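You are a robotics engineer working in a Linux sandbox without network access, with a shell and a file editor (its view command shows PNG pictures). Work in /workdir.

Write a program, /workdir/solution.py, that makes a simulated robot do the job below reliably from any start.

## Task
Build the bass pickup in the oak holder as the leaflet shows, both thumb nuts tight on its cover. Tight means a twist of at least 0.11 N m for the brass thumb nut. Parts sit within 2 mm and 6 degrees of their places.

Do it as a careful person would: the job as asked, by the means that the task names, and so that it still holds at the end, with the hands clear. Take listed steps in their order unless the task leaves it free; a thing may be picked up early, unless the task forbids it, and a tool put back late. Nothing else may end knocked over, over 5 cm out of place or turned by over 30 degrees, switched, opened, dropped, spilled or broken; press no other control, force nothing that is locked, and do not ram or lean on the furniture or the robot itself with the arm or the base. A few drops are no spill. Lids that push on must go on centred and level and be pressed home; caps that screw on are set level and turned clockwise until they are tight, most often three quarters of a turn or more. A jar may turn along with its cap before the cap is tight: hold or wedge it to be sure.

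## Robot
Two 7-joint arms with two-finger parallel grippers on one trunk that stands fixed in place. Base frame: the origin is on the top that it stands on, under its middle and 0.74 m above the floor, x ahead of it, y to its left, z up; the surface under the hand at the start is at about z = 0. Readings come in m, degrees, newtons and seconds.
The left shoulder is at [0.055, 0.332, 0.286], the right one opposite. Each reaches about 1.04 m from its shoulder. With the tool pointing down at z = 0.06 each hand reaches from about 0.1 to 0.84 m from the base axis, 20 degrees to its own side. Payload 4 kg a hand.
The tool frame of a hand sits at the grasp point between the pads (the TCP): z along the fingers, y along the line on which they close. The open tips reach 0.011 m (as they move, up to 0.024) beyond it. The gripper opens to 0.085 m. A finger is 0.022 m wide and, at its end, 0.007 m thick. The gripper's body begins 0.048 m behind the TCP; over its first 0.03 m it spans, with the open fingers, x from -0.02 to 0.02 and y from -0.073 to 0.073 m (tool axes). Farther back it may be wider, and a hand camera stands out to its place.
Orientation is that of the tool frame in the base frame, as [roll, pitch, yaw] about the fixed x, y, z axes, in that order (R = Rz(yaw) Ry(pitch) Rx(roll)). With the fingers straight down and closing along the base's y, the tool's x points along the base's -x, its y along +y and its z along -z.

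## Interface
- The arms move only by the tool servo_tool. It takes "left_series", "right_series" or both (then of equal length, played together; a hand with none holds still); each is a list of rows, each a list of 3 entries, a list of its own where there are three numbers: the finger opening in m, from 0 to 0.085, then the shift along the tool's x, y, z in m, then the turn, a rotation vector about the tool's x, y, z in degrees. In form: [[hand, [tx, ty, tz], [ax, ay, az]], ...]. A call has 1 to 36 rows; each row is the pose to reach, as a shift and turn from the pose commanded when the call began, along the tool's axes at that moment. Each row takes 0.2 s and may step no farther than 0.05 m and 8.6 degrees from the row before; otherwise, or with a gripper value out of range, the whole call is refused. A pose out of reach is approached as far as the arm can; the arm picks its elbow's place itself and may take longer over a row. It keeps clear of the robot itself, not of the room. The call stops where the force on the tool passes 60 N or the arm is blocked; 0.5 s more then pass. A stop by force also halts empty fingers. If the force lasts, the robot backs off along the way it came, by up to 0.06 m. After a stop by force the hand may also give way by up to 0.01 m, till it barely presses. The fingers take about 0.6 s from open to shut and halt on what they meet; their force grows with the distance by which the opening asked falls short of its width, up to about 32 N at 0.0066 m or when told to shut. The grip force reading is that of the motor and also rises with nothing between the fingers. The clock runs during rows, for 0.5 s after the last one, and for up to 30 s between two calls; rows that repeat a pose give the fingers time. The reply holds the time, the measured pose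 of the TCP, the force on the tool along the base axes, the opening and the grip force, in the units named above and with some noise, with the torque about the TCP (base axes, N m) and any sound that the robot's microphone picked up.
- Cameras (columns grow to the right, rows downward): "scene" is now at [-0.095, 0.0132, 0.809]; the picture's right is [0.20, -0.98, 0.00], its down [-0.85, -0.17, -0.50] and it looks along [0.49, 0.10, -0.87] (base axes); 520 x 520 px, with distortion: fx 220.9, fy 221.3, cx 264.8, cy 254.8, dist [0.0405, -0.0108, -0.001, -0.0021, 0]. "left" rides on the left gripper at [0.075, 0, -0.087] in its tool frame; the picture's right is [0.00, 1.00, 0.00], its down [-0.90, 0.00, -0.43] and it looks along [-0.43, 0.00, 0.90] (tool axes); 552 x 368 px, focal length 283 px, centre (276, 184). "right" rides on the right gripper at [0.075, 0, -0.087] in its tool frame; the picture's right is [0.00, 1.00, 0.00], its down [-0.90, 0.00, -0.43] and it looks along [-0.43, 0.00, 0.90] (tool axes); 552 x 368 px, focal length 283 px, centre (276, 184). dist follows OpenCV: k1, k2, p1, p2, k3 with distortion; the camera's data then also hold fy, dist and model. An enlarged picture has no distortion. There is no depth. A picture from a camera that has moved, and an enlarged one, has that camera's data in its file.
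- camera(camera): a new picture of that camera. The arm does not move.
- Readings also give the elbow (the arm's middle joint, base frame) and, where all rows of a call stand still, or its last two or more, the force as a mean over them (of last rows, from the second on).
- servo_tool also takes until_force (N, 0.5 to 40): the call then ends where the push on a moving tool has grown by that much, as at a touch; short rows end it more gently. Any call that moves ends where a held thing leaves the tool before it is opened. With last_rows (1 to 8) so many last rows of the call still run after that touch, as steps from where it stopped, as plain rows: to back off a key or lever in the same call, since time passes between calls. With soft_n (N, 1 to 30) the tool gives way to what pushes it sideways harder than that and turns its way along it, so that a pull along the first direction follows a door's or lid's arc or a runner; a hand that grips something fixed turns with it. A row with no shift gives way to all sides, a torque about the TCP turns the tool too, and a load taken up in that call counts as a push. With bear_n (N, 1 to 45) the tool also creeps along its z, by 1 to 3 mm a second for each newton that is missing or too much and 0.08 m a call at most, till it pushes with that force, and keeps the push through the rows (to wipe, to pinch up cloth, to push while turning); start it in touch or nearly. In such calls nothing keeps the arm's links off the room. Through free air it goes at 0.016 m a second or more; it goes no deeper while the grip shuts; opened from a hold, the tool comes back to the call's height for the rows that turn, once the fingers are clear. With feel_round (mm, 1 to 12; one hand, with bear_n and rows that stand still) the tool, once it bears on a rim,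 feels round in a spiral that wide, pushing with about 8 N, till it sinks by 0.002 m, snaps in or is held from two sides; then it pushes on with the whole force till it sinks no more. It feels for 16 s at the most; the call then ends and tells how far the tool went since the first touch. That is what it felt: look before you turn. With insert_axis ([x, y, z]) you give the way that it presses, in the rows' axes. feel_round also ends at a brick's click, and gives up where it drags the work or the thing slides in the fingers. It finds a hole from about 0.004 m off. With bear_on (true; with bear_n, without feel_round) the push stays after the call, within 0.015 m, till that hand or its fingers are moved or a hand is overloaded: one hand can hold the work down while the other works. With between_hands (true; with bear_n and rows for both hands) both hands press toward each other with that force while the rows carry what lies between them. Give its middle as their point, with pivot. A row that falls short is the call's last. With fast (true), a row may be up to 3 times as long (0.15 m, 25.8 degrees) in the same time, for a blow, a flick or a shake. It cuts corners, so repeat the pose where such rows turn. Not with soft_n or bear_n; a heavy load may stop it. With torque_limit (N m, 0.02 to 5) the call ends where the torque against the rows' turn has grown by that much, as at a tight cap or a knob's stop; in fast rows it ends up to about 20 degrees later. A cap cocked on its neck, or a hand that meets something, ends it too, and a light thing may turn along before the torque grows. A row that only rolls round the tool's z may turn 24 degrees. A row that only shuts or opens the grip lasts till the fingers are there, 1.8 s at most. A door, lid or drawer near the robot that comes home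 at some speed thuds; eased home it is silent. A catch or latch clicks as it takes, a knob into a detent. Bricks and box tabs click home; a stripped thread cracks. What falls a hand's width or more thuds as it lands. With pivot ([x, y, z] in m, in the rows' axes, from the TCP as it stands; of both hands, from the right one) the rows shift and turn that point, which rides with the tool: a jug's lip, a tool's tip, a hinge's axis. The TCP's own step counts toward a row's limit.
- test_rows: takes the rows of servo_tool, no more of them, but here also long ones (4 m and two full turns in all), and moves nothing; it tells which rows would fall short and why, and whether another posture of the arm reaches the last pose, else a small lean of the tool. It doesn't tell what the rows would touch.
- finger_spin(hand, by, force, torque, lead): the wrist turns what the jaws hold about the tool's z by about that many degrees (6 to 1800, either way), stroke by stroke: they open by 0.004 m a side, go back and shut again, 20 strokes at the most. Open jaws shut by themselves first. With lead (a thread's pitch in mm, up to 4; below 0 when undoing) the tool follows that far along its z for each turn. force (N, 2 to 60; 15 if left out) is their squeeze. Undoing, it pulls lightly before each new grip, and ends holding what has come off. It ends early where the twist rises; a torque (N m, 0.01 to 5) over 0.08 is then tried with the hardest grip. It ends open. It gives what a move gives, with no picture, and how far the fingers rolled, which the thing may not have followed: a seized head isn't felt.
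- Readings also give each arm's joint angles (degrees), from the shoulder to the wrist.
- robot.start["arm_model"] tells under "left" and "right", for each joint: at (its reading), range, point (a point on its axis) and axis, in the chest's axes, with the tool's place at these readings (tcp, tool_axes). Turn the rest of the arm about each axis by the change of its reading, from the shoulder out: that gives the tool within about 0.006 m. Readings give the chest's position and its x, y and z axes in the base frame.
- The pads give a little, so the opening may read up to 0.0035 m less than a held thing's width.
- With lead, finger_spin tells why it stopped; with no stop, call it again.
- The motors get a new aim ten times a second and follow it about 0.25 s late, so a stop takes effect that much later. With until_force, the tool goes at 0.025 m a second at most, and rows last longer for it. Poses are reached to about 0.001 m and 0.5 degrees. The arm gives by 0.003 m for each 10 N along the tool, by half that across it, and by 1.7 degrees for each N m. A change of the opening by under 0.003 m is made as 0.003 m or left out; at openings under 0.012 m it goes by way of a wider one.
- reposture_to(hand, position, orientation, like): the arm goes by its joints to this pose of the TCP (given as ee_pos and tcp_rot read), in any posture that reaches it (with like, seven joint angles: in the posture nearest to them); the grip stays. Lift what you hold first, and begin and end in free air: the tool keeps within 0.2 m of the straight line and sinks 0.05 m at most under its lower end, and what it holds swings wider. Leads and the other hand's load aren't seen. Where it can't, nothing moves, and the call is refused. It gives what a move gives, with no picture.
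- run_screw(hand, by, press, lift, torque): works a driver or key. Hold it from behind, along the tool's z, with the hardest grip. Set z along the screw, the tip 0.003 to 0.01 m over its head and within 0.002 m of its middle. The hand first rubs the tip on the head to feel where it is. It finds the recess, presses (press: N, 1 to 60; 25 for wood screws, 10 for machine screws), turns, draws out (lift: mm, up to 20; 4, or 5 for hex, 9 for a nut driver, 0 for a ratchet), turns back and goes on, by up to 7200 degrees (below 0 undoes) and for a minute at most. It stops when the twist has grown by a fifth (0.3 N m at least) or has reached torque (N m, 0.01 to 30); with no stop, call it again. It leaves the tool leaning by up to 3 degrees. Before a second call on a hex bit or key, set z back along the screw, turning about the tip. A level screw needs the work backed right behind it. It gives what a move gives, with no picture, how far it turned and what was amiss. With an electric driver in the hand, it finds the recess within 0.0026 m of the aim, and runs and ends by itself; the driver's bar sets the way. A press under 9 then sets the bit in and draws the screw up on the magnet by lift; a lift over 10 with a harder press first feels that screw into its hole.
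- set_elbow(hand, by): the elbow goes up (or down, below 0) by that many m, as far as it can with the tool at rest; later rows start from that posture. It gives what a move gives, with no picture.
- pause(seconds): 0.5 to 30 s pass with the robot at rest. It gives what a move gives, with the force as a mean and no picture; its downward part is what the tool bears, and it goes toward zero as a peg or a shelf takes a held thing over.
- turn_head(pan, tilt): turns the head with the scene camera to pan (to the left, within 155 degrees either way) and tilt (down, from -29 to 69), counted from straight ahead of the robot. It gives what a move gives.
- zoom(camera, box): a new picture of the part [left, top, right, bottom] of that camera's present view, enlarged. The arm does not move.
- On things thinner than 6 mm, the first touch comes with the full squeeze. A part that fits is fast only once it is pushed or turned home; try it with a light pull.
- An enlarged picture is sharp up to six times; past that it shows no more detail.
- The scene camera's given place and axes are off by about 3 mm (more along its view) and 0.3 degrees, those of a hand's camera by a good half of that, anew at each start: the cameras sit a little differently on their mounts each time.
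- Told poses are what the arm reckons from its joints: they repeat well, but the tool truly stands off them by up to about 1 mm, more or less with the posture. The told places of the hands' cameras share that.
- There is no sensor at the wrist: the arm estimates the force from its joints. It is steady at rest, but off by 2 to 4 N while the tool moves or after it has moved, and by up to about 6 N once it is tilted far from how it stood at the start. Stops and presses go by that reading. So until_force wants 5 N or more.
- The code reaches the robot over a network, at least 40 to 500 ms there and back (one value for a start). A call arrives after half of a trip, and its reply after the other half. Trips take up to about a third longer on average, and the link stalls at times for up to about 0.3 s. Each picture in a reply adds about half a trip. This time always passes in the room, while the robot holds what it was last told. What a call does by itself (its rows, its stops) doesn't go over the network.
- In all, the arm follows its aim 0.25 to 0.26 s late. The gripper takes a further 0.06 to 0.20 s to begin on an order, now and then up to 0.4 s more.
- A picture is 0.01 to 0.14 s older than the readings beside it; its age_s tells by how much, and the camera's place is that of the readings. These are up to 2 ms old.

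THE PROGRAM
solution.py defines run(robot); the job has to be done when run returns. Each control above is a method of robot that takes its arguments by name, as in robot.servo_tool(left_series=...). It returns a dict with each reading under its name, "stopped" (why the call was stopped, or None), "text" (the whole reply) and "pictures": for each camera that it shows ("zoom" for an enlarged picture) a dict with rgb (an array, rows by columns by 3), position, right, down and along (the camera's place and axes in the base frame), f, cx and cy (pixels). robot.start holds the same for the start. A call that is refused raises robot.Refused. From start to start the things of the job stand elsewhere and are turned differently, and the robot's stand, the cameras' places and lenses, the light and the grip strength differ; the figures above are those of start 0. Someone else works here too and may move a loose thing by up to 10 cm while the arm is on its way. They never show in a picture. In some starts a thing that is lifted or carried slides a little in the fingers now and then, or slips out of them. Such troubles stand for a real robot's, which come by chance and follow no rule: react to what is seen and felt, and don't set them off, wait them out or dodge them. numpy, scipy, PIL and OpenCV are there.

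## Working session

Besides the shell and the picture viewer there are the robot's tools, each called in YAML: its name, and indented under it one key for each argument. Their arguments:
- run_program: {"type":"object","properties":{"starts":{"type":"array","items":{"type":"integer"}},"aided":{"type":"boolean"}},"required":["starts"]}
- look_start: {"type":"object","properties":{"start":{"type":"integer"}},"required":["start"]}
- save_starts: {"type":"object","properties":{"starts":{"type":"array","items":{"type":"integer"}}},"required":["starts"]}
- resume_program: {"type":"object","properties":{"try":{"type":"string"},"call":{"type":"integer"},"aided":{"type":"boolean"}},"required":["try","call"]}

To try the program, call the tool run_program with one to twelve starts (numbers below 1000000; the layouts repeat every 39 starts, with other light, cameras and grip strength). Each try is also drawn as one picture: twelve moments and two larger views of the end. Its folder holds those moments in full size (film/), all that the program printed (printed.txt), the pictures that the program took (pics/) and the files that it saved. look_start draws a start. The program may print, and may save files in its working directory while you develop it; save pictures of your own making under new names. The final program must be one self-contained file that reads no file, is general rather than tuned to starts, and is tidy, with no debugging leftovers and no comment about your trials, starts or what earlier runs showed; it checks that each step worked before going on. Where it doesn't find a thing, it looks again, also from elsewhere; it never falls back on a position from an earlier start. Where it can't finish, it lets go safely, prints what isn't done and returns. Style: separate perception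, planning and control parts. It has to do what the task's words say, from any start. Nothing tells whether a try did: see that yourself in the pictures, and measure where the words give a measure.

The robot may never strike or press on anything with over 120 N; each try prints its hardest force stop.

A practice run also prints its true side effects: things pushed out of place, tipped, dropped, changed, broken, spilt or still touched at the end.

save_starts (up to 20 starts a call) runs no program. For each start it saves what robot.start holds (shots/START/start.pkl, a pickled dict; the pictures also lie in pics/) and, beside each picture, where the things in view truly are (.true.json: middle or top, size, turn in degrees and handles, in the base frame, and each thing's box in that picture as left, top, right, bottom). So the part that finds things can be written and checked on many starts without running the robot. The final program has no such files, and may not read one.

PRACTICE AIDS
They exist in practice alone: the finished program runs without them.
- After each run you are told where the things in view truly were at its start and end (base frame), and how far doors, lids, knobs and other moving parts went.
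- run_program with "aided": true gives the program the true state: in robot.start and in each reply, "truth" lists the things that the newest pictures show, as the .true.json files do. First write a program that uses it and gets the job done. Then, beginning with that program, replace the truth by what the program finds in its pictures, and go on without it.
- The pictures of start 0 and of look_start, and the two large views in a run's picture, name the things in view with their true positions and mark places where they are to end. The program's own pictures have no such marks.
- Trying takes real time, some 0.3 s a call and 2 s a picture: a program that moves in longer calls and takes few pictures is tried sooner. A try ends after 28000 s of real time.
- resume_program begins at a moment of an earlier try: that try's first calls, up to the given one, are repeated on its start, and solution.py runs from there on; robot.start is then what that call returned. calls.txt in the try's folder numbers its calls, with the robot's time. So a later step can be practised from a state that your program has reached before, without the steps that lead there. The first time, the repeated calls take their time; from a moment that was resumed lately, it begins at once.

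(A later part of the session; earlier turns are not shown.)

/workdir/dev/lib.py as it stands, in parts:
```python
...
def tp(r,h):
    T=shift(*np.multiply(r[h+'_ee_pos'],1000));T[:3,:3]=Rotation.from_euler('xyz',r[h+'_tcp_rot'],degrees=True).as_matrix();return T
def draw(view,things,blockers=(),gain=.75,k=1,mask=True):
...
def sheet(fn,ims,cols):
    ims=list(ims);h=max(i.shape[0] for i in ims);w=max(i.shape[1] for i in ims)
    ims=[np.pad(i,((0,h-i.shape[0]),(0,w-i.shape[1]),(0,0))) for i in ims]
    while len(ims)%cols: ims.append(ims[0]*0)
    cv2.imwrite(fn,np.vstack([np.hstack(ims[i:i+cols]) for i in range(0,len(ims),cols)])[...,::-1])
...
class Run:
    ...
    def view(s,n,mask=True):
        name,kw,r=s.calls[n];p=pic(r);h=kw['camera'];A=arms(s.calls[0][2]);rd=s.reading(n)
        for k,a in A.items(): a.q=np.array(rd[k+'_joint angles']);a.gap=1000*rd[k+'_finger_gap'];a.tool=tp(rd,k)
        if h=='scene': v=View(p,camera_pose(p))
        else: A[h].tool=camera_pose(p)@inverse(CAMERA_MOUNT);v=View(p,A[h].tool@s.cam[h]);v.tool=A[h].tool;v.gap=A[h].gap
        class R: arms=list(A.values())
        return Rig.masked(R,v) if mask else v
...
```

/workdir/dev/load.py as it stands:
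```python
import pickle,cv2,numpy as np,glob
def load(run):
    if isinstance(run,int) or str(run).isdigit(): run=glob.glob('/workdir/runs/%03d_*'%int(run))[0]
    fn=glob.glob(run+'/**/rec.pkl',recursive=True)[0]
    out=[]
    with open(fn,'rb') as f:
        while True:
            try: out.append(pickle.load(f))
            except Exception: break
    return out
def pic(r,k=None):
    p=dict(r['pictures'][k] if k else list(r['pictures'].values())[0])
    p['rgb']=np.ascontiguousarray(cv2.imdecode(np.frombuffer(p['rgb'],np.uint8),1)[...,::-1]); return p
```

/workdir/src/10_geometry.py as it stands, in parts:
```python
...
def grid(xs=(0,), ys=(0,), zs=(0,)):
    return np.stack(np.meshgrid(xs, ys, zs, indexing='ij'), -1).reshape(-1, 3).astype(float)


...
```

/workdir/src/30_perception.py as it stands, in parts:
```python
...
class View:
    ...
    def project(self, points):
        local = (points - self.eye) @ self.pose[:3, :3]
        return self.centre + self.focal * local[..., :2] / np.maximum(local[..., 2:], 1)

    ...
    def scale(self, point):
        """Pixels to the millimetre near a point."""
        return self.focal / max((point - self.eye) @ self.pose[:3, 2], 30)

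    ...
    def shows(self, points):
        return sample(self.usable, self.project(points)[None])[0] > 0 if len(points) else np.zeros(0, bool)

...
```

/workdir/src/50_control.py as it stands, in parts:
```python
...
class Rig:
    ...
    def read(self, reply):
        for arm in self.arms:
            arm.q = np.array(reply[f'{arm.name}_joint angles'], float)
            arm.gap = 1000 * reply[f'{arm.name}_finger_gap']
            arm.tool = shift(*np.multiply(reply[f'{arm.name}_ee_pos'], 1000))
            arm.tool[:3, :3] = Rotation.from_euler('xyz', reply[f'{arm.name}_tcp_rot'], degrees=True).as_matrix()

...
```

```bash
cd /workdir; cat src/60*; cat dev/trace.py dev/rec.py dev/lib.py dev/ed.py dev/show.py dev/calls.py dev/lg.sh
```

```text
# ======================================================================================
# The job
# ======================================================================================

TIGHT = 0.15  # newton metres to which the nuts are turned; the task asks for 0.11 at least
PITCH = 0.7  # of the studs' thread
ATTEMPTS = 14  # for each part


class Job:
    def __init__(self, robot):
        self.rig = Rig(robot)
        self.planner = Planner(self.rig.arms)
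        self.arm = self.rig.arms[0]  # the one at work; the other waits at rest
        self.bench = None
        self.tight = set()

    @property
    def arms(self):
        return [self.arm, self.planner.other(self.arm)]

    # Getting about

    def check_grip(self):
        arm = self.arm
        if arm.held and abs(arm.gap - arm.held.shape.width) > 3.5:
            name, arm.held = arm.held.shape.name, None
            self.bench.suspect(arm.tool[:3, 3])
            raise Setback(f'the {name} is not in the fingers')

    def rise(self):
        """Takes the hand straight up out of the clutter; an empty one then opens wide, to clear its view."""
        arm = self.arm
        missing = HOVER - lowest(arm.aim, wrapped(min(arm.gap, 30), arm.held))
        if missing > 5:
            self.rig.move(arm, raised(arm.aim, missing), stride=10)
        self.check_grip()
        if not arm.held and arm.asked_gap < WIDE_OPEN:
            self.rig.set_fingers(arm, WIDE_OPEN)

    def travel(self, arm, q):
        if arm is not self.arm:
            self.travel(self.arm, REST)
            self.arm = arm
        for _ in range(4):
            if abs(arm.q - q).max() < 1:
                return
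            for posture in self.planner.route(arm, q) or ():
                self.rig.hop(arm, posture)
                self.check_grip()
                if abs(arm.q - posture).max() > 12:
                    break
            else:
                if norm(arm.tool[:3, 3] - arm.kinematics.forward(q)[:3, 3]) < 5:
                    return
        raise Setback(f'the {arm.name} arm has no way to its next place')

    def over(self, move):
        """Whether the arm is near enough to the top of a move to go on without changing its posture."""
        return move.arm is self.arm and abs(move.q - self.arm.q).max() < 25 and apart(
            self.arm.tool, move.tool) < 15 and angle_between(self.arm.tool, move.tool) < 8

    def line_up(self, move):
        self.rig.move(self.arm, raised(move.tool, self.arm.aim[2, 3] - move.tool[2, 3]), stride=8)

    # Looking

    def get_ready(self):
        """Takes both arms out of the way and finds how their cameras sit."""
        for arm in self.rig.arms[::-1]:
            self.arm = arm
            self.travel(arm, REST)
            self.rig.set_fingers(arm, WIDE_OPEN)
            for _ in range(3):
                camera, support = locate_camera(self.rig.finger_view(arm), arm.gap)
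                if support > SURE:
                    arm.camera = camera
                    break
            else:
                raise Setback(f'the {arm.name} camera does not show the fingers')

    def find_holder(self):
        for ys in ((-100, 750), (-100, 350), (100, 550), (300, 750), (-500, 0), (-750, -300)):
            seen = find(self.rig.overlook(grid((150, 470), ys)), HOLDER, lambda points: abs(points[:, 0] - 330) < 220)
            for holder in sorted(seen, key=lambda thing: -thing.support):
                holder = settle(self.rig.overlook(holder.corners(30)), holder, 6, 3)
                if holder.support > SURE:
                    return holder
        raise Setback('the holder is not to be seen')

    def survey(self):
        """Maps the work place from the head, then puts the map right by a close look at the holder."""
        bench = self.bench = self.planner.bench = Bench(self.find_holder())
        bench.leaflet = settle(self.rig.overlook(bench.leaflet.corners(40)), bench.leaflet, 40, 6)
        bench.pole_block = settle(self.rig.overlook(bench.pole_block.corners(40)), bench.pole_block, 30, 8)
        for x, y, _ in grid((-200, 0, 200), (-240, 0, 240)):
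            bench.observe(self.rig.overlook(apply(bench.axes, grid((x - 135, x + 135), (y - 150, y + 150), (0, 20)))))
        for distance in (250, 210, 300):
            before = bench.frame
            if bench.register(self.look_at(bench.frame[:3, 3], distance), reach=16):
                return bench.follow(before)
        raise Setback('the holder cannot be measured')

    def look_from(self, point, distance, points, **directions):
        move = self.planner.viewpoint(point, distance, self.arms, **directions)
        if not move:
            raise Setback('a place is out of sight of the hands')
        self.travel(move.arm, move.q)
        return self.rig.look(self.arm, points)

    def look_at(self, point, distance=250):
        return self.look_from(point, distance, point + grid((-110, 110), (-110, 110)))

    def search(self, shape):
        """The loose parts of a shape; if none is known, the hand looks for one, in the likeliest places first."""
        for _ in range(40):
            things = [thing for thing in self.bench.loose if thing.shape is shape]
            if things:
                return things
            with contextlib.suppress(Setback):
                self.bench.observe(self.look_at(self.bench.likeliest()))
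        raise Failure(f'no {shape.name} is to be found')

    # Handling

    def approach(self, things, seat):
        """Goes to a part, and gives it with its grasp once a close look has borne them out."""
        thing, move = self.planner.fetching(things, seat, self.arms)
        if not move:
            thing, move = self.planner.fetching([other for thing in things for other in self.planner.neighbours(thing)], None, self.arms)
            seat = None
        if not move:
            self.bench.observe(self.look_at(random.choice(things).middle))
        for _ in range(3):
            if not move:
                break
            self.travel(move.arm, move.q)
            self.bench.observe(self.rig.look(self.arm, thing.corners(35)))
            if thing not in self.bench.loose:
                raise Setback(f'the {thing.shape.name} has gone from its place')
            move = self.planner.fetching([thing], seat, self.arms)[1]
            if move and self.over(move):
                return thing, move
        raise Setback(f'the {things[0].shape.name} cannot be got at')

    def pick(self, thing, move):
        arm, rig = self.arm, self.rig
        arm.asked_gap = move.gap
        self.line_up(move)
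        if rig.lower(arm, move.tool) > 2:
            raise Setback(f'the fingers met something on the way to the {thing.shape.name}')
        rig.set_fingers(arm, 0)
        self.bench.loose.remove(thing)
        arm.held = move.held
        self.rise()

    def let_go(self, gap):
        self.rig.set_fingers(self.arm, gap)
        thing, self.arm.held = self.arm.held.moved(self.arm.tool), None
        self.rise()
        return thing

    def set_down(self):
        """Leaves the held part on a free spot, to be taken afresh."""
        arm = self.arm
        move = self.planner.setting_down(arm)
        if not move:
            raise Setback(f'there is no room to set the {arm.held.shape.name} down')
        self.travel(arm, move.q)
        self.rig.lower(arm, raised(move.tool, -2))
        self.check_grip()
        self.bench.loose.append(self.let_go(move.gap))

    def aim(self, seat):
        """Measures the held part and the pickup in one picture."""
        arm, bench = self.arm, self.bench
        view = self.rig.look(arm, np.vstack([Thing(seat.shape, bench.target(seat)).corners(25), arm.held.moved(arm.tool).corners(5)]))
        arm.held = measure_held(view, arm.tool, arm.held)
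        view.usable &= view.beside(arm.held.moved(arm.tool).solids)
        if bench.register(view) and seat.host.host:
            bench.remeasure(view, seat.host)

    def bring(self, seat):
        """Takes the held part to above its seat; gives the move into it, or None if this grip has none."""
        arm = self.arm
        for visit in range(4):
            move = self.planner.best(arm, self.planner.placings(arm.held, seat))
            if not move or visit and self.over(move):
                return move
            self.travel(arm, move.q)
            self.aim(seat)
        return None

    def insert(self, seat, move):
        """Lowers the held part into its seat and lets it go."""
        arm, rig = self.arm, self.rig
        self.line_up(move)
        for nudge in ((0, 0), (0, 0), (0.7, 0), (-0.7, 0), (0, 0.7), (0, -0.7)):
            goal = self.planner.seating(arm.held, seat, arm.tool) @ shift(*nudge)
            stop = self.planner.release_height(goal, seat)
            rig.lower(arm, raised(goal, seat.entry + 3), stride=8)
            height = stop - 1 + rig.lower(arm, rig.trimmed(arm, raised(goal, stop - 1)))
            self.check_grip()
            if height < max(stop, seat.drop) + 1.2:
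                return
            rig.move(arm, raised(arm.aim, max(4, seat.entry + 5 - height)), stride=6)
            self.aim(seat)
        raise Setback(f'the {seat.name} does not go in')

    def confirm(self, seat):
        """A part counts as seated only once it is seen to be. A long one needs a view from the side for that."""
        bench = self.bench
        part = Thing(seat.shape, bench.target(seat))
        for swerve in (None, 20) if seat.shape.round else (0, 25):
            if swerve is None:
                view = self.rig.look(self.arm, part.corners(25))
            else:
                azimuths = heading(bench.frame) + swerve + np.array([90, -90])
                view = self.look_from(part.middle, 190, part.corners(15), azimuths=azimuths, slants=(-38, 35, -28))
            bench.register(view)
            seen, seated = bench.inspect(view, seat)
            if seated:
                return bench.accept(view, seat)
        if seen.support > SURE:
            bench.loose.append(seen)
        bench.suspect(part.middle)
        raise Setback(f'the {seat.name} does not sit right')

    def tighten(self, seat):
        arm, rig = self.arm, self.rig
        for _ in range(10):
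            if rig.spin(arm, 1800, TIGHT, PITCH):
                self.tight.add(seat)
                return
        raise Setback(f'the {seat.name} does not come tight')

    def attempt(self, seat):
        """One try at a seat. It may instead end with a part set down, where it is easier to take."""
        self.rise()
        if not self.arm.held:
            self.pick(*self.approach(self.search(seat.shape), seat))
        move = self.arm.held.shape is seat.shape and self.bring(seat)
        if not move:
            return self.set_down()
        self.insert(seat, move)
        if seat.shape is NUT:
            self.tighten(seat)
        self.let_go(move.gap + 4 * (seat.shape is NUT))
        self.confirm(seat)

    def build(self):
        for seat in self.bench.seats[1:]:
            last = None
            for _ in range(ATTEMPTS):
                try:
                    self.attempt(seat)
                except Setback as setback:
                    last = setback
                if seat.pose is not None:
                    break
            else:
                raise Failure(f'the {seat.name} could not be put in: {last}')

    def finish(self):
        """Lets go safely and takes the hand away."""
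        with contextlib.suppress(Setback):
            if self.bench:
                self.rise()
            if self.arm.held:
                self.set_down()
            self.travel(self.arm, REST)

    def undone(self):
        seats = self.bench.seats if self.bench else leaflet_steps()
        return [seat.name for seat in seats if seat.pose is None or seat.shape is NUT and seat not in self.tight]


def run(robot):
    job = Job(robot)
    try:
        job.get_ready()
        job.survey()
        job.build()
    except (Setback, Failure) as reason:
        print(f'Giving up: {reason}.')
    job.finish()
    undone = job.undone()
    print(f'Not done: {", ".join(undone)}.' if undone else 'The pickup is built and both thumb nuts are tight.')


# ---- development trace (not part of the final program) ----
_LOG = open('log.txt', 'w')
_T0 = [0]
def _log(*a):
    import time
    print('%4d %5.1f' % (REC.n, time.process_time()), *a, file=_LOG, flush=True)
def _tw(P): return np.r_[P[:3, 3], rotation_vector(P)].round(1).tolist()
def _d(x):
    if isinstance(x, Thing): return '%s@%s h%.0f up%.2f s%.2f' % (x.shape.name, x.middle.round(1).tolist(), heading(x.pose), x.pose[2, 2], x.support)
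    if isinstance(x, Move): return 'Move(%s %s tilt%.0f yaw%.0f gap%.0f c%.1f)' % (x.arm and x.arm.name, x.tool[:3, 3].round(1).tolist(), np.degrees(np.arcsin(x.tool[2, 0])), heading(x.tool), x.gap, x.cost)
    if isinstance(x, (Seat, Shape, Arm)): return x.name
    if isinstance(x, (list, tuple)): return '[' + ', '.join(_d(y) for y in x[:3]) + ']'
    if isinstance(x, np.ndarray): return str(_tw(x) if x.shape == (4, 4) else x.round(1).tolist()) if x.size <= 16 else ''
    if isinstance(x, View): return 'view'
    return '%.2f' % x if isinstance(x, float) else str(x)
def _wrap(cls, name, after=None, before=None):
    fn = getattr(cls, name)
    def w(self, *a, **k):
        state = before(self, *a) if before else None
        try: r = fn(self, *a, **k)
        except Setback as e:
            if name == 'attempt': _log('!! SETBACK', a[0].name, e); _SB.append('%d %s' % (REC.n, e))
            raise
        _log(name, after(self, r, state, *a) if after else _d(a) + ' -> ' + _d(r))
        return r
    setattr(cls, name, w)
_SB = []
def _snap(self, *a):
    b = self.bench
    REC.note('state', seat=a[0].name, blob=_dump(self))
def _dump(job):
    b = job.bench
    return dict(frame=b.frame, seats=[s.pose for s in b.seats], block=b.pole_block.pose, leaflet=b.leaflet.pose, cells=b.cells, doubt=b.doubt,
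                loose=[(t.shape.name, t.pose, t.support) for t in b.loose], arm=job.arm.name, tight=[s.name for s in job.tight],
                arms={a.name: (a.camera, a.asked_gap, a.aim, a.held and (a.held.shape.name, a.held.pose)) for a in job.rig.arms})
_wrap(Job, 'attempt', lambda s, r, st, seat: '== ' + seat.name + (' done' if seat.pose is not None else ' open'), _snap)
_wrap(Job, 'survey', lambda s, r, st: str(_tw(s.bench.frame)) + ' leaflet %.2f block %.2f ' % (s.bench.leaflet.support, s.bench.pole_block.support) + str({k.name: sum(t.shape is k for t in s.bench.loose) for k in KIT}))
_wrap(Planner, 'fetching', lambda s, r, st, *a: _d(r))
_wrap(Planner, 'setting_down', lambda s, r, st, *a: _d(r))
_wrap(Job, 'look_at'); _wrap(Job, 'bring')
_wrap(Rig, 'lower', lambda s, r, st, arm, goal: '%.1f err %s' % (r, (arm.tool - goal)[:2, 3].round(1)))
_wrap(Rig, 'spin', lambda s, r, st, arm, *a: '%s %s' % (r, arm.tool[:3, 3].round(1)))
_wrap(Bench, 'register', lambda s, r, st, *a: 's%.2f d=%s' % (_LAST[0], _tw(inverse(st) @ s.frame)), lambda s, *a: s.frame)
_wrap(Bench, 'remeasure', lambda s, r, st, v, seat: '%s off=%s' % (seat.name, _tw(inverse(seat.host.pose @ seat.place) @ seat.pose) if seat.host else ''))
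_wrap(Bench, 'observe', lambda s, r, st, v: 'gone %s new %s' % ([_d(t) for t in st if t not in s.loose], [_d(t) for t in s.loose if t not in st]), lambda s, v: list(s.loose))
_wrap(Bench, 'inspect', lambda s, r, st, v, seat: '%s %s' % (r[1], _LAST[1]))
_LAST = [None, None]
_fit = fit
def fit(view, shape, *a, **k):
    r = _fit(view, shape, *a, **k)
    import sys
    f = sys._getframe(1)
    if f.f_code.co_name == 'inspect': _LAST[1] = '%s s%.2f' % (_tw(inverse(f.f_locals['expected'].pose) @ r.pose), r.support)
    if f.f_code.co_name == 'register': _LAST[0] = r.support
    if f.f_code.co_name in ('inspect', 'register', 'measure_held'): REC.note('fit', by=f.f_code.co_name, camera=view.pose, shape=shape.name, pose=r.pose, support=r.support)
    return r
_mh = measure_held
def measure_held(view, tool, held):
    r = _mh(view, tool, held)
    _log('held', _tw(inverse(held.pose) @ r.pose), 's%.2f' % r.support)
    return r
_run0 = run
def run(robot):
    _run0(robot)
    print('setbacks:', '; '.join(_SB[:5]), '(%d)' % len(_SB))


# ---- development recorder (not part of the final program) ----
import pickle as _pk, time as _tm, traceback as _tb
import cv2 as _cv
class _Rec:
    def __init__(s, robot):
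        s._r = robot; s.start = robot.start; s.Refused = robot.Refused; s.n = 0
        s.f = open('rec.pkl', 'wb'); s.t0 = _tm.time(); s._put('start', {}, robot.start)
    def _put(s, name, kw, r):
        r = dict(r); pics = {}
        for k, p in r.get('pictures', {}).items():
            p = dict(p); p['rgb'] = _cv.imencode('.jpg', p['rgb'][..., ::-1], [1, 97, _cv.IMWRITE_JPEG_SAMPLING_FACTOR, _cv.IMWRITE_JPEG_SAMPLING_FACTOR_444])[1].tobytes(); pics[k] = p
        r['pictures'] = pics
        _pk.dump((s.n, name, kw, r, _tm.time() - s.t0), s.f); s.f.flush()
    def note(s, name, **kw):
        _pk.dump((s.n, 'note:' + name, kw, {'pictures': {}}, _tm.time() - s.t0), s.f); s.f.flush()
    def __getattr__(s, name):
        fn = getattr(s._r, name)
        def call(**kw):
            try:
                r = fn(**kw)
            except s.Refused as e:
                s.note('refused', call=name, why=str(e), kw=kw); raise
            s.n += 1; s._put(name, kw, r)
            return r
        return call
_run = run
def run(robot):
    global REC
    REC = _Rec(robot)
    try:
        _run(REC)
    except Exception:
        print(_tb.format_exc())
    print('real time', round(_tm.time() - REC.t0), 'cpu', round(_tm.process_time()))
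import glob as _g,sys,pickle,time
sys.path.insert(0,'/workdir/dev')
from load import *
for _f in sorted(_g.glob('/workdir/src/*.py')): exec(compile(open(_f).read(),_f,'exec'))
np.set_printoptions(precision=1,suppress=True,linewidth=170)
def arms(st):
    chest=shift(*np.multiply(st['chest position'],1000)); chest[:3,:3]=np.array(st['chest axes']).T
    return {h:Arm(h,st['arm_model'][h],chest) for h in('left','right')}
def tp(r,h):
    T=shift(*np.multiply(r[h+'_ee_pos'],1000));T[:3,:3]=Rotation.from_euler('xyz',r[h+'_tcp_rot'],degrees=True).as_matrix();return T
def draw(view,things,blockers=(),gain=.75,k=1,mask=True):
    im=np.clip((view.rgb/255.)**gain*255,0,255).astype('u1').copy()
    if mask: im[view.usable==0]=(im[view.usable==0]*[.75,.75,1]).astype('u1')
    im=cv2.resize(im,None,fx=k,fy=k,interpolation=cv2.INTER_CUBIC)
    for t in things:
        e=view.edges(t.shape,t.pose,blockers)
        for u in view.project(apply(t.pose,e[:,0]))*k:
            if abs(u).max()<5000: cv2.circle(im,tuple(((u-.5)*16).astype(int).tolist()),12,(0,255,0),-1,cv2.LINE_AA,4)
        u=view.project(t.middle)*k
        if abs(u).max()<5000: cv2.putText(im,'%s %.2f'%(t.shape.name[-5:],t.support),(int(u[0])+8,int(u[1])-8),0,.4,(255,255,0),1)
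    return im
def sheet(fn,ims,cols):
    ims=list(ims);h=max(i.shape[0] for i in ims);w=max(i.shape[1] for i in ims)
    ims=[np.pad(i,((0,h-i.shape[0]),(0,w-i.shape[1]),(0,0))) for i in ims]
    while len(ims)%cols: ims.append(ims[0]*0)
    cv2.imwrite(fn,np.vstack([np.hstack(ims[i:i+cols]) for i in range(0,len(ims),cols)])[...,::-1])
def tw(P): return np.r_[P[:3,3],rotation_vector(P)]
SH={s.name:s for s in list(KIT)+[HOLDER,POLE_BLOCK]}
class Run:
    def __init__(s,name):
        s.L=load(name if '/' in name else 'runs/'+name.replace('_','_start'));s.calls={n:(name,kw,r) for n,name,kw,r,t in s.L if not name.startswith('note')}
        s.states=[(n,kw) for n,name,kw,r,t in s.L if name=='note:state'];s.fits=[(n,kw) for n,name,kw,r,t in s.L if name=='note:fit']
        s.cam={h:a[0] for h,a in s.states[0][1]['blob']['arms'].items()} if s.states else {'left':CAMERA_MOUNT,'right':CAMERA_MOUNT}
    def reading(s,n):
        while 'left_ee_pos' not in s.calls[n][2]: n-=1
        return s.calls[n][2]
    def view(s,n,mask=True):
        name,kw,r=s.calls[n];p=pic(r);h=kw['camera'];A=arms(s.calls[0][2]);rd=s.reading(n)
        for k,a in A.items(): a.q=np.array(rd[k+'_joint angles']);a.gap=1000*rd[k+'_finger_gap'];a.tool=tp(rd,k)
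        if h=='scene': v=View(p,camera_pose(p))
        else: A[h].tool=camera_pose(p)@inverse(CAMERA_MOUNT);v=View(p,A[h].tool@s.cam[h]);v.tool=A[h].tool;v.gap=A[h].gap
        class R: arms=list(A.values())
        return Rig.masked(R,v) if mask else v
    def bench(s,n):
        b=[kw for m,kw in s.states if m<n][-1]['blob'];B=Bench(Thing(HOLDER,b['frame']));B.frame=b['frame']
        for seat,p in zip(B.seats,b['seats']): seat.pose=p
        B.pole_block.pose=b['block'];B.leaflet.pose=b['leaflet'];B.cells=b['cells'];B.doubt=b['doubt'].copy();B.loose=[Thing(SH[a],p,su) for a,p,su in b['loose']];return B
    def truth(s,n,name=''):
        return [(t['name'],np.round(np.array(t['centre'])*1000,1).tolist(),t.get('turn'),t.get('tilt')) for t in s.calls[n][2].get('truth',[]) if name in t['name']]
def crop(im,uv,k=2,w=276,h=184):
    x,y=int(np.clip(uv[0]-w/2,0,im.shape[1]-w)),int(np.clip(uv[1]-h/2,0,im.shape[0]-h));return im[y:y+h,x:x+w]
def sub(fn,*pairs):
    import glob;fn=glob.glob('/workdir/src/%s*'%fn)[0] if '/' not in fn else fn
    s=open(fn).read()
    for a,b in zip(pairs[::2],pairs[1::2]):
        assert a in s,(fn,a)
        s=s.replace(a,b)
    open(fn,'w').write(s)
def between(fn,a,b,new):
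    import glob;fn=glob.glob('/workdir/src/%s*'%fn)[0] if '/' not in fn else fn
    s=open(fn).read();i=s.index(a);j=s.index(b,i) if b else len(s)
    open(fn,'w').write(s[:i]+new+s[j:])
exec(open('/workdir/dev/lib.py').read())
# show.py run:call,call ...   draws the noted fits on the pictures
ims=[];k=float(sys.argv[1])
for a in sys.argv[2:]:
    r,ns=a.split(':');R=Run(r)
    for n in map(int,ns.split(',')):
        v=R.view(n);th=[Thing(SH[kw['shape']],kw['pose'],kw['support']) for m,kw in R.fits if m==n and kw['shape'] in SH]
        im=draw(v,th,k=k,gain=.6);cv2.putText(im,f'{r}:{n}',(5,15),0,.5,(255,0,0),1);ims.append(im)
sheet('pics/s0.png',ims,3 if k<1.3 else 2)
exec(open('/workdir/dev/lib.py').read())
# calls.py run from to [name [x y radius]]
R=Run(sys.argv[1]);name=sys.argv[4] if len(sys.argv)>4 else None;near=list(map(float,sys.argv[5:8]))
for n in range(int(sys.argv[2]),int(sys.argv[3])+1):
    if n not in R.calls: break
    c,kw,r=R.calls[n];h=kw.get('hand') or ('left' if 'left_series' in kw else 'right' if 'right_series' in kw else None)
    o=''
    if h: T=tp(r,h);o='%s %s yaw%.0f g%.1f F%s'%(h[0],T[:3,3].round(1).tolist(),heading(T),r[h+'_finger_gap']*1000,np.round(r[h+'_force']).astype(int).tolist())
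    ex=[l[:110] for l in r['text'].split('\n') if l.startswith(('stopped','heard','fingers rolled','strokes'))]
    ex=[('TOUCH' if 'changed by as much' in l else l) for l in ex]
    tr=[(np.round(np.array(t['centre'])*1000).astype(int).tolist(),int(t['yaw']),t['tilt']) for t in r.get('truth',[]) if name and name in t['name'] and (not near or np.hypot(t['centre'][0]*1000-near[0],t['centre'][1]*1000-near[1])<near[2])]
    print(n,c[:5],o,' '.join(ex),*tr)
#!/bin/bash
# lg.sh run from to
awk -v a=$2 -v b=$3 '$1>=a && $1<=b' /workdir/runs/${1/_/_start}/log.txt | sed 's/\([0-9]\) *[0-9]*\.[0-9] /\1 /; s/, /,/g' | grep -v "gone \[\] new \[\]" | cut -c1-${4:-170}
```

```bash
cd /workdir; python3 - <<'E'
exec(open('/workdir/dev/lib.py').read())
R=Run('015_4')
for n,(c,kw,r) in R.calls.items():
    if c=='finger_spin':
        h=kw['hand'];print(n,kw,tp(r,h)[:3,3],r[h+'_finger_gap'],r['stopped']);print('   ',[l for l in r['text'].split('\n') if not l.startswith(('left','right','time','chest','head'))])
E
```

```text
327 {'hand': 'left', 'by': 1800, 'force': 15, 'torque': 0.15, 'lead': 0.7} [333.9 412.7  75.5] 0.0237 None
    ['fingers rolled: 850.0', 'strokes: 6']
328 {'hand': 'left', 'by': 1800, 'force': 15, 'torque': 0.15, 'lead': 0.7} [333.7 412.9  73.9] 0.0237 None
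    ['fingers rolled: 900.0', 'strokes: 6']
329 {'hand': 'left', 'by': 1800, 'force': 15, 'torque': 0.15, 'lead': 0.7} [333.6 412.5  73.3] 0.0232 the twist at the wrist rose to the torque asked for
    ['fingers rolled: 475.0', 'strokes: 7', 'stopped: the twist at the wrist rose to the torque asked for']
356 {'hand': 'left', 'by': 1800, 'force': 15, 'torque': 0.15, 'lead': 0.7} [334.5 539.2  75.3] 0.0221 None
    ['fingers rolled: 820.0', 'strokes: 6']
357 {'hand': 'left', 'by': 1800, 'force': 15, 'torque': 0.15, 'lead': 0.7} [333.4 540.   74.6] 0.0221 None
    ['fingers rolled: 900.0', 'strokes: 6']
358 {'hand': 'left', 'by': 1800, 'force': 15, 'torque': 0.15, 'lead': 0.7} [333.4 540.   73.6] 0.0221 the twist at the wrist rose to the torque asked for
    ['fingers rolled: 438.0', 'strokes: 5', 'stopped: the twist at the wrist rose to the torque asked for']
```

```bash
cd /workdir; python3 - <<'E'
exec(open('/workdir/dev/lib.py').read())
R=Run('015_4')
zs=[n for n,(c,kw,r) in R.calls.items() if c=='zoom']
print(zs)
ims=[]
for n in zs[2:14]:
    v=R.view(n);im=draw(v,[],gain=.8,mask=False);im=cv2.resize(im,None,fx=.8,fy=.8);cv2.putText(im,str(n),(5,15),0,.5,(255,0,0),1);ims.append(im)
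sheet('pics/s0.png',ims,4)
E
```

```text
[4, 8, 9, 10, 11, 12, 13, 14, 15, 16, 17, 18, 19, 20, 21, 24, 29, 35, 43, 45, 51, 59, 62, 69, 77, 79, 85, 93, 95, 101, 109, 111, 117, 124, 126, 132, 137, 143, 145, 151, 158, 160, 162, 168, 175, 177, 183, 190, 192, 198, 203, 207, 213, 215, 221, 228, 230, 236, 243, 245, 251, 258, 261, 263, 269, 276, 278, 289, 295, 300, 304, 308, 315, 317, 323, 333, 335, 346, 352, 362]
```

View /workdir/pics/s0.png

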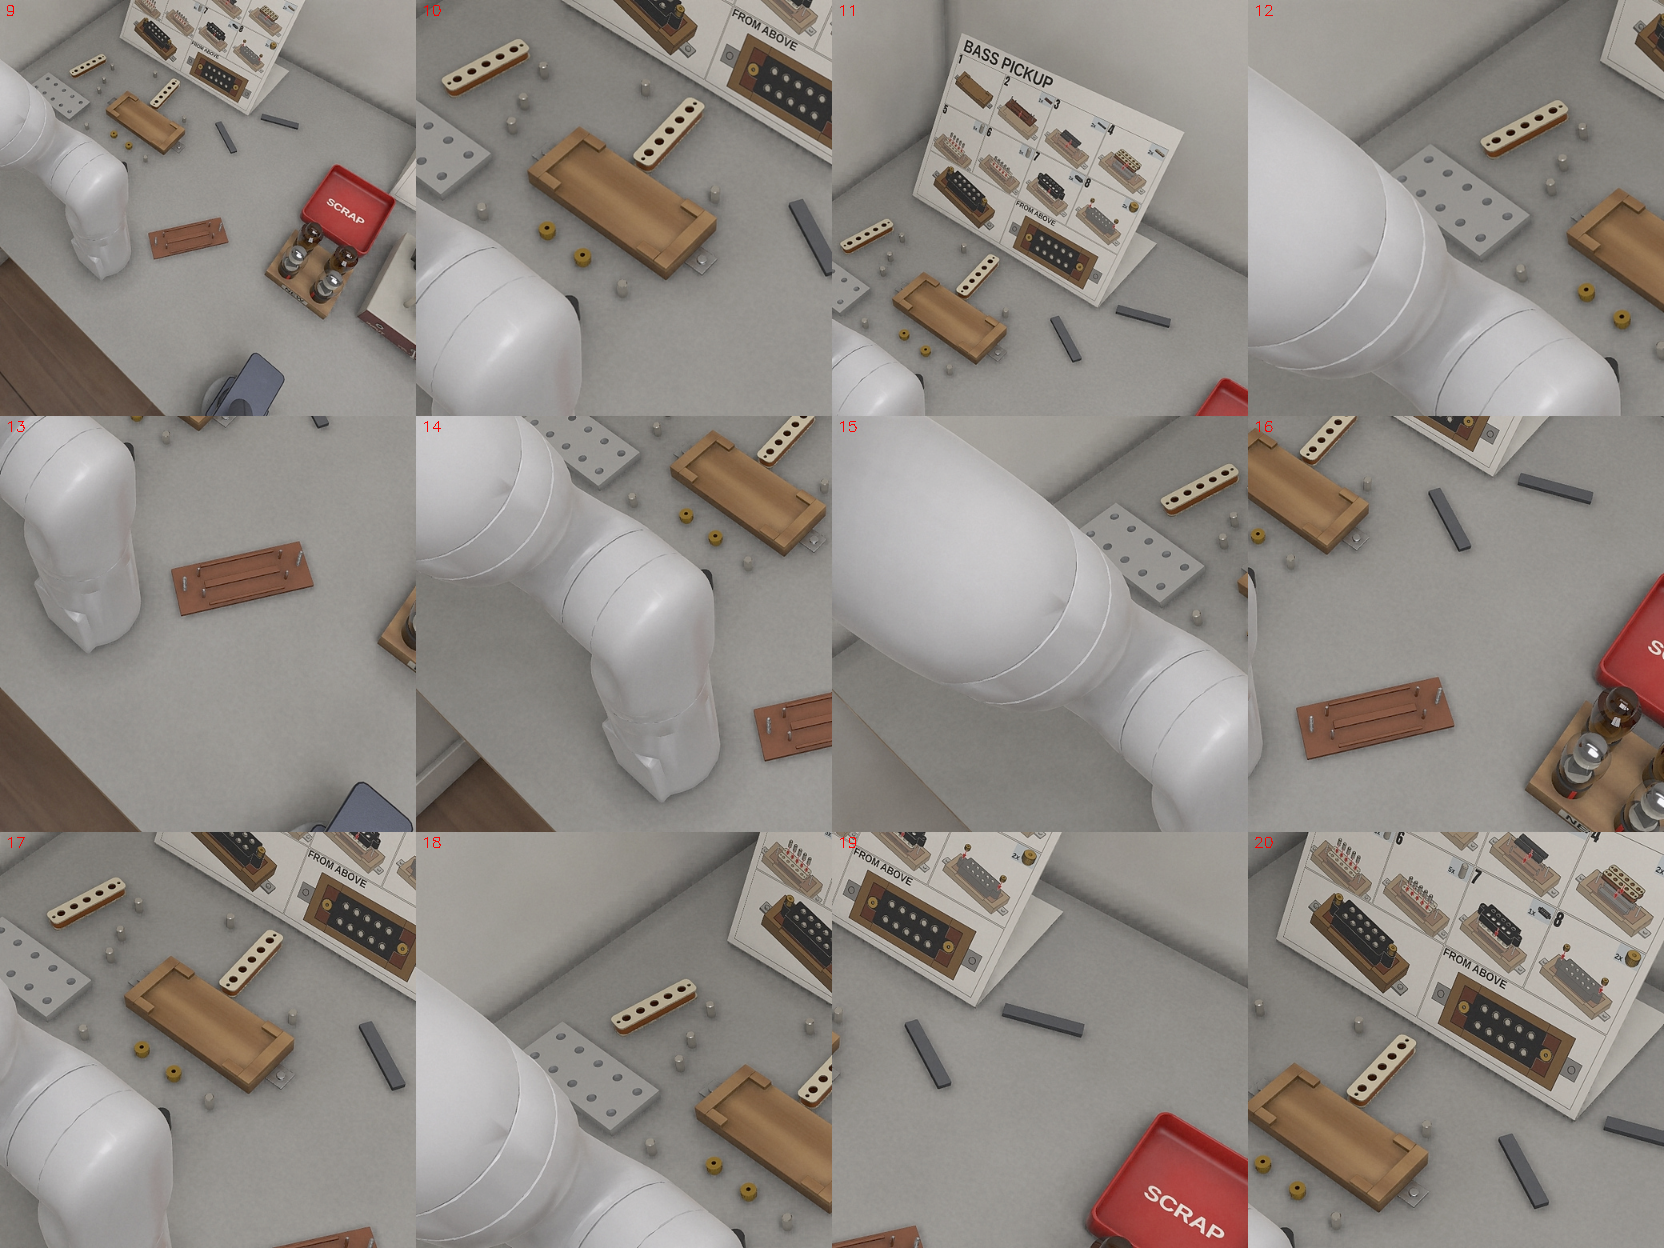

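```bash
cd /workdir; cat > dev/poleset.py <<'E'
exec(open('/workdir/dev/lib.py').read())
def truth_things(R,n):
    """truth of the zoom call n as Things (poles only have position and tilt)"""
    out=[]
    for t in R.calls[n][2].get('truth',[]):
        out.append((t['name'],np.array(t['centre'])*1000,t.get('yaw'),t.get('tilt'),t))
    return out
E
python3 - <<'E'
exec(open('/workdir/dev/poleset.py').read())
R=Run('015_4')
for t in truth_things(R,145): print(t[4])
import random
random.seed(1)
ims=[]
for rn in ['014_0','014_1','014_3','014_4','015_0','015_1','015_3','015_4','015_5','015_7']:
    R=Run(rn);c=[]
    for n,(cn,kw,r) in R.calls.items():
        if cn=='zoom' and kw['camera']!='scene' and n>9:
            for t in truth_things(R,n):
                if 'pole' in t[0] and 'block' not in t[0] and t[1][2]<20: c.append((n,t))
    random.shuffle(c);k=0
    for n,t in c:
        v=R.view(n)
        if not v.shows(t[1]+grid((-8,8),(-8,8))).all(): continue
        uv=v.project(t[1]);s=v.scale(t[1]);w=int(26*s)
        im=cv2.getRectSubPix(v.rgb,(2*w,2*w),tuple(map(float,uv)));im=cv2.resize(im,(130,130),interpolation=cv2.INTER_AREA if w>65 else cv2.INTER_CUBIC)
        cv2.putText(im,'%s:%d %.1f'%(rn,n,s),(2,10),0,.35,(255,0,0),1);ims.append(im);k+=1
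        if k==12:break
    print(rn,len(c),k)
sheet('pics/s0.png',ims,12)
E
```

```text
{'name': 'pickup base plate', 'centre': [0.334, 0.478, 0.035], 'size': [0.148, 0.052, 0.038], 'yaw': 90.0, 'tilt': 0, 'foot_top_z': [0.016, 0.054]}
{'name': 'bar magnet', 'centre': [0.347, 0.478, 0.024], 'size': [0.087, 0.015, 0.007], 'yaw': -90.0, 'tilt': 0, 'foot_top_z': [0.021, 0.028]}
{'name': 'wound coil', 'centre': [0.346, 0.478, 0.035], 'size': [0.102, 0.023, 0.014], 'yaw': -90.0, 'tilt': 0, 'foot_top_z': [0.028, 0.042]}
{'name': 'bar magnet', 'centre': [0.323, 0.478, 0.024], 'size': [0.087, 0.015, 0.007], 'yaw': -90.0, 'tilt': 0, 'foot_top_z': [0.021, 0.028]}
{'name': 'wound coil', 'centre': [0.322, 0.478, 0.035], 'size': [0.102, 0.023, 0.014], 'yaw': -90.0, 'tilt': 0, 'foot_top_z': [0.028, 0.042]}
{'name': 'steel pole', 'centre': [0.333, 0.627, 0.01], 'size': [0.01, 0.01, 0.019], 'yaw': 92.0, 'tilt': 0, 'foot_top_z': [0.0, 0.019]}
{'name': 'steel pole', 'centre': [0.463, 0.557, 0.01], 'size': [0.01, 0.01, 0.019], 'yaw': -99.0, 'tilt': 0, 'foot_top_z': [0.0, 0.019]}
{'name': 'steel pole', 'centre': [0.259, 0.409, 0.01], 'size': [0.01, 0.01, 0.019], 'yaw': -81.0, 'tilt': 0, 'foot_top_z': [0.0, 0.019]}
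{'name': 'steel pole', 'centre': [0.365, 0.642, 0.01], 'size': [0.01, 0.01, 0.019], 'yaw': 164.0, 'tilt': 0, 'foot_top_z': [0.0, 0.019]}
{'name': 'steel pole', 'centre': [0.412, 0.658, 0.01], 'size': [0.01, 0.01, 0.019], 'yaw': 112.0, 'tilt': 0, 'foot_top_z': [0.0, 0.019]}
{'name': 'steel pole', 'centre': [0.347, 0.443, 0.037], 'size': [0.01, 0.01, 0.019], 'yaw': -148.0, 'tilt': 0, 'foot_top_z': [0.028, 0.047]}
{'name': 'brass thumb nut', 'centre': [0.262, 0.461, 0.006], 'size': [0.015, 0.015, 0.012], 'yaw': 141.0, 'tilt': 0, 'foot_top_z': [0.0, 0.012]}
{'name': 'brass thumb nut', 'centre': [0.263, 0.508, 0.006], 'size': [0.015, 0.015, 0.012], 'yaw': -131.0, 'tilt': 0, 'foot_top_z': [0.0, 0.012]}
{'name': 'pole block', 'centre': [0.259, 0.692, 0.006], 'size': [0.152, 0.068, 0.011], 'yaw': -90.0, 'tilt': 0, 'foot_top_z': [0.0, 0.011]}
{'name': 'pickup leaflet', 'centre': [0.604, 0.515, 0.133], 'size': [0.42, 0.193, 0.265], 'yaw': -90.0, 'tilt': 0, 'foot_top_z': [0.0, 0.265]}
014_0 170 12
014_1 157 12
014_3 298 12
014_4 226 12
015_0 290 12
015_1 231 12
015_3 420 12
015_4 200 12
015_5 380 12
015_7 183 12
```

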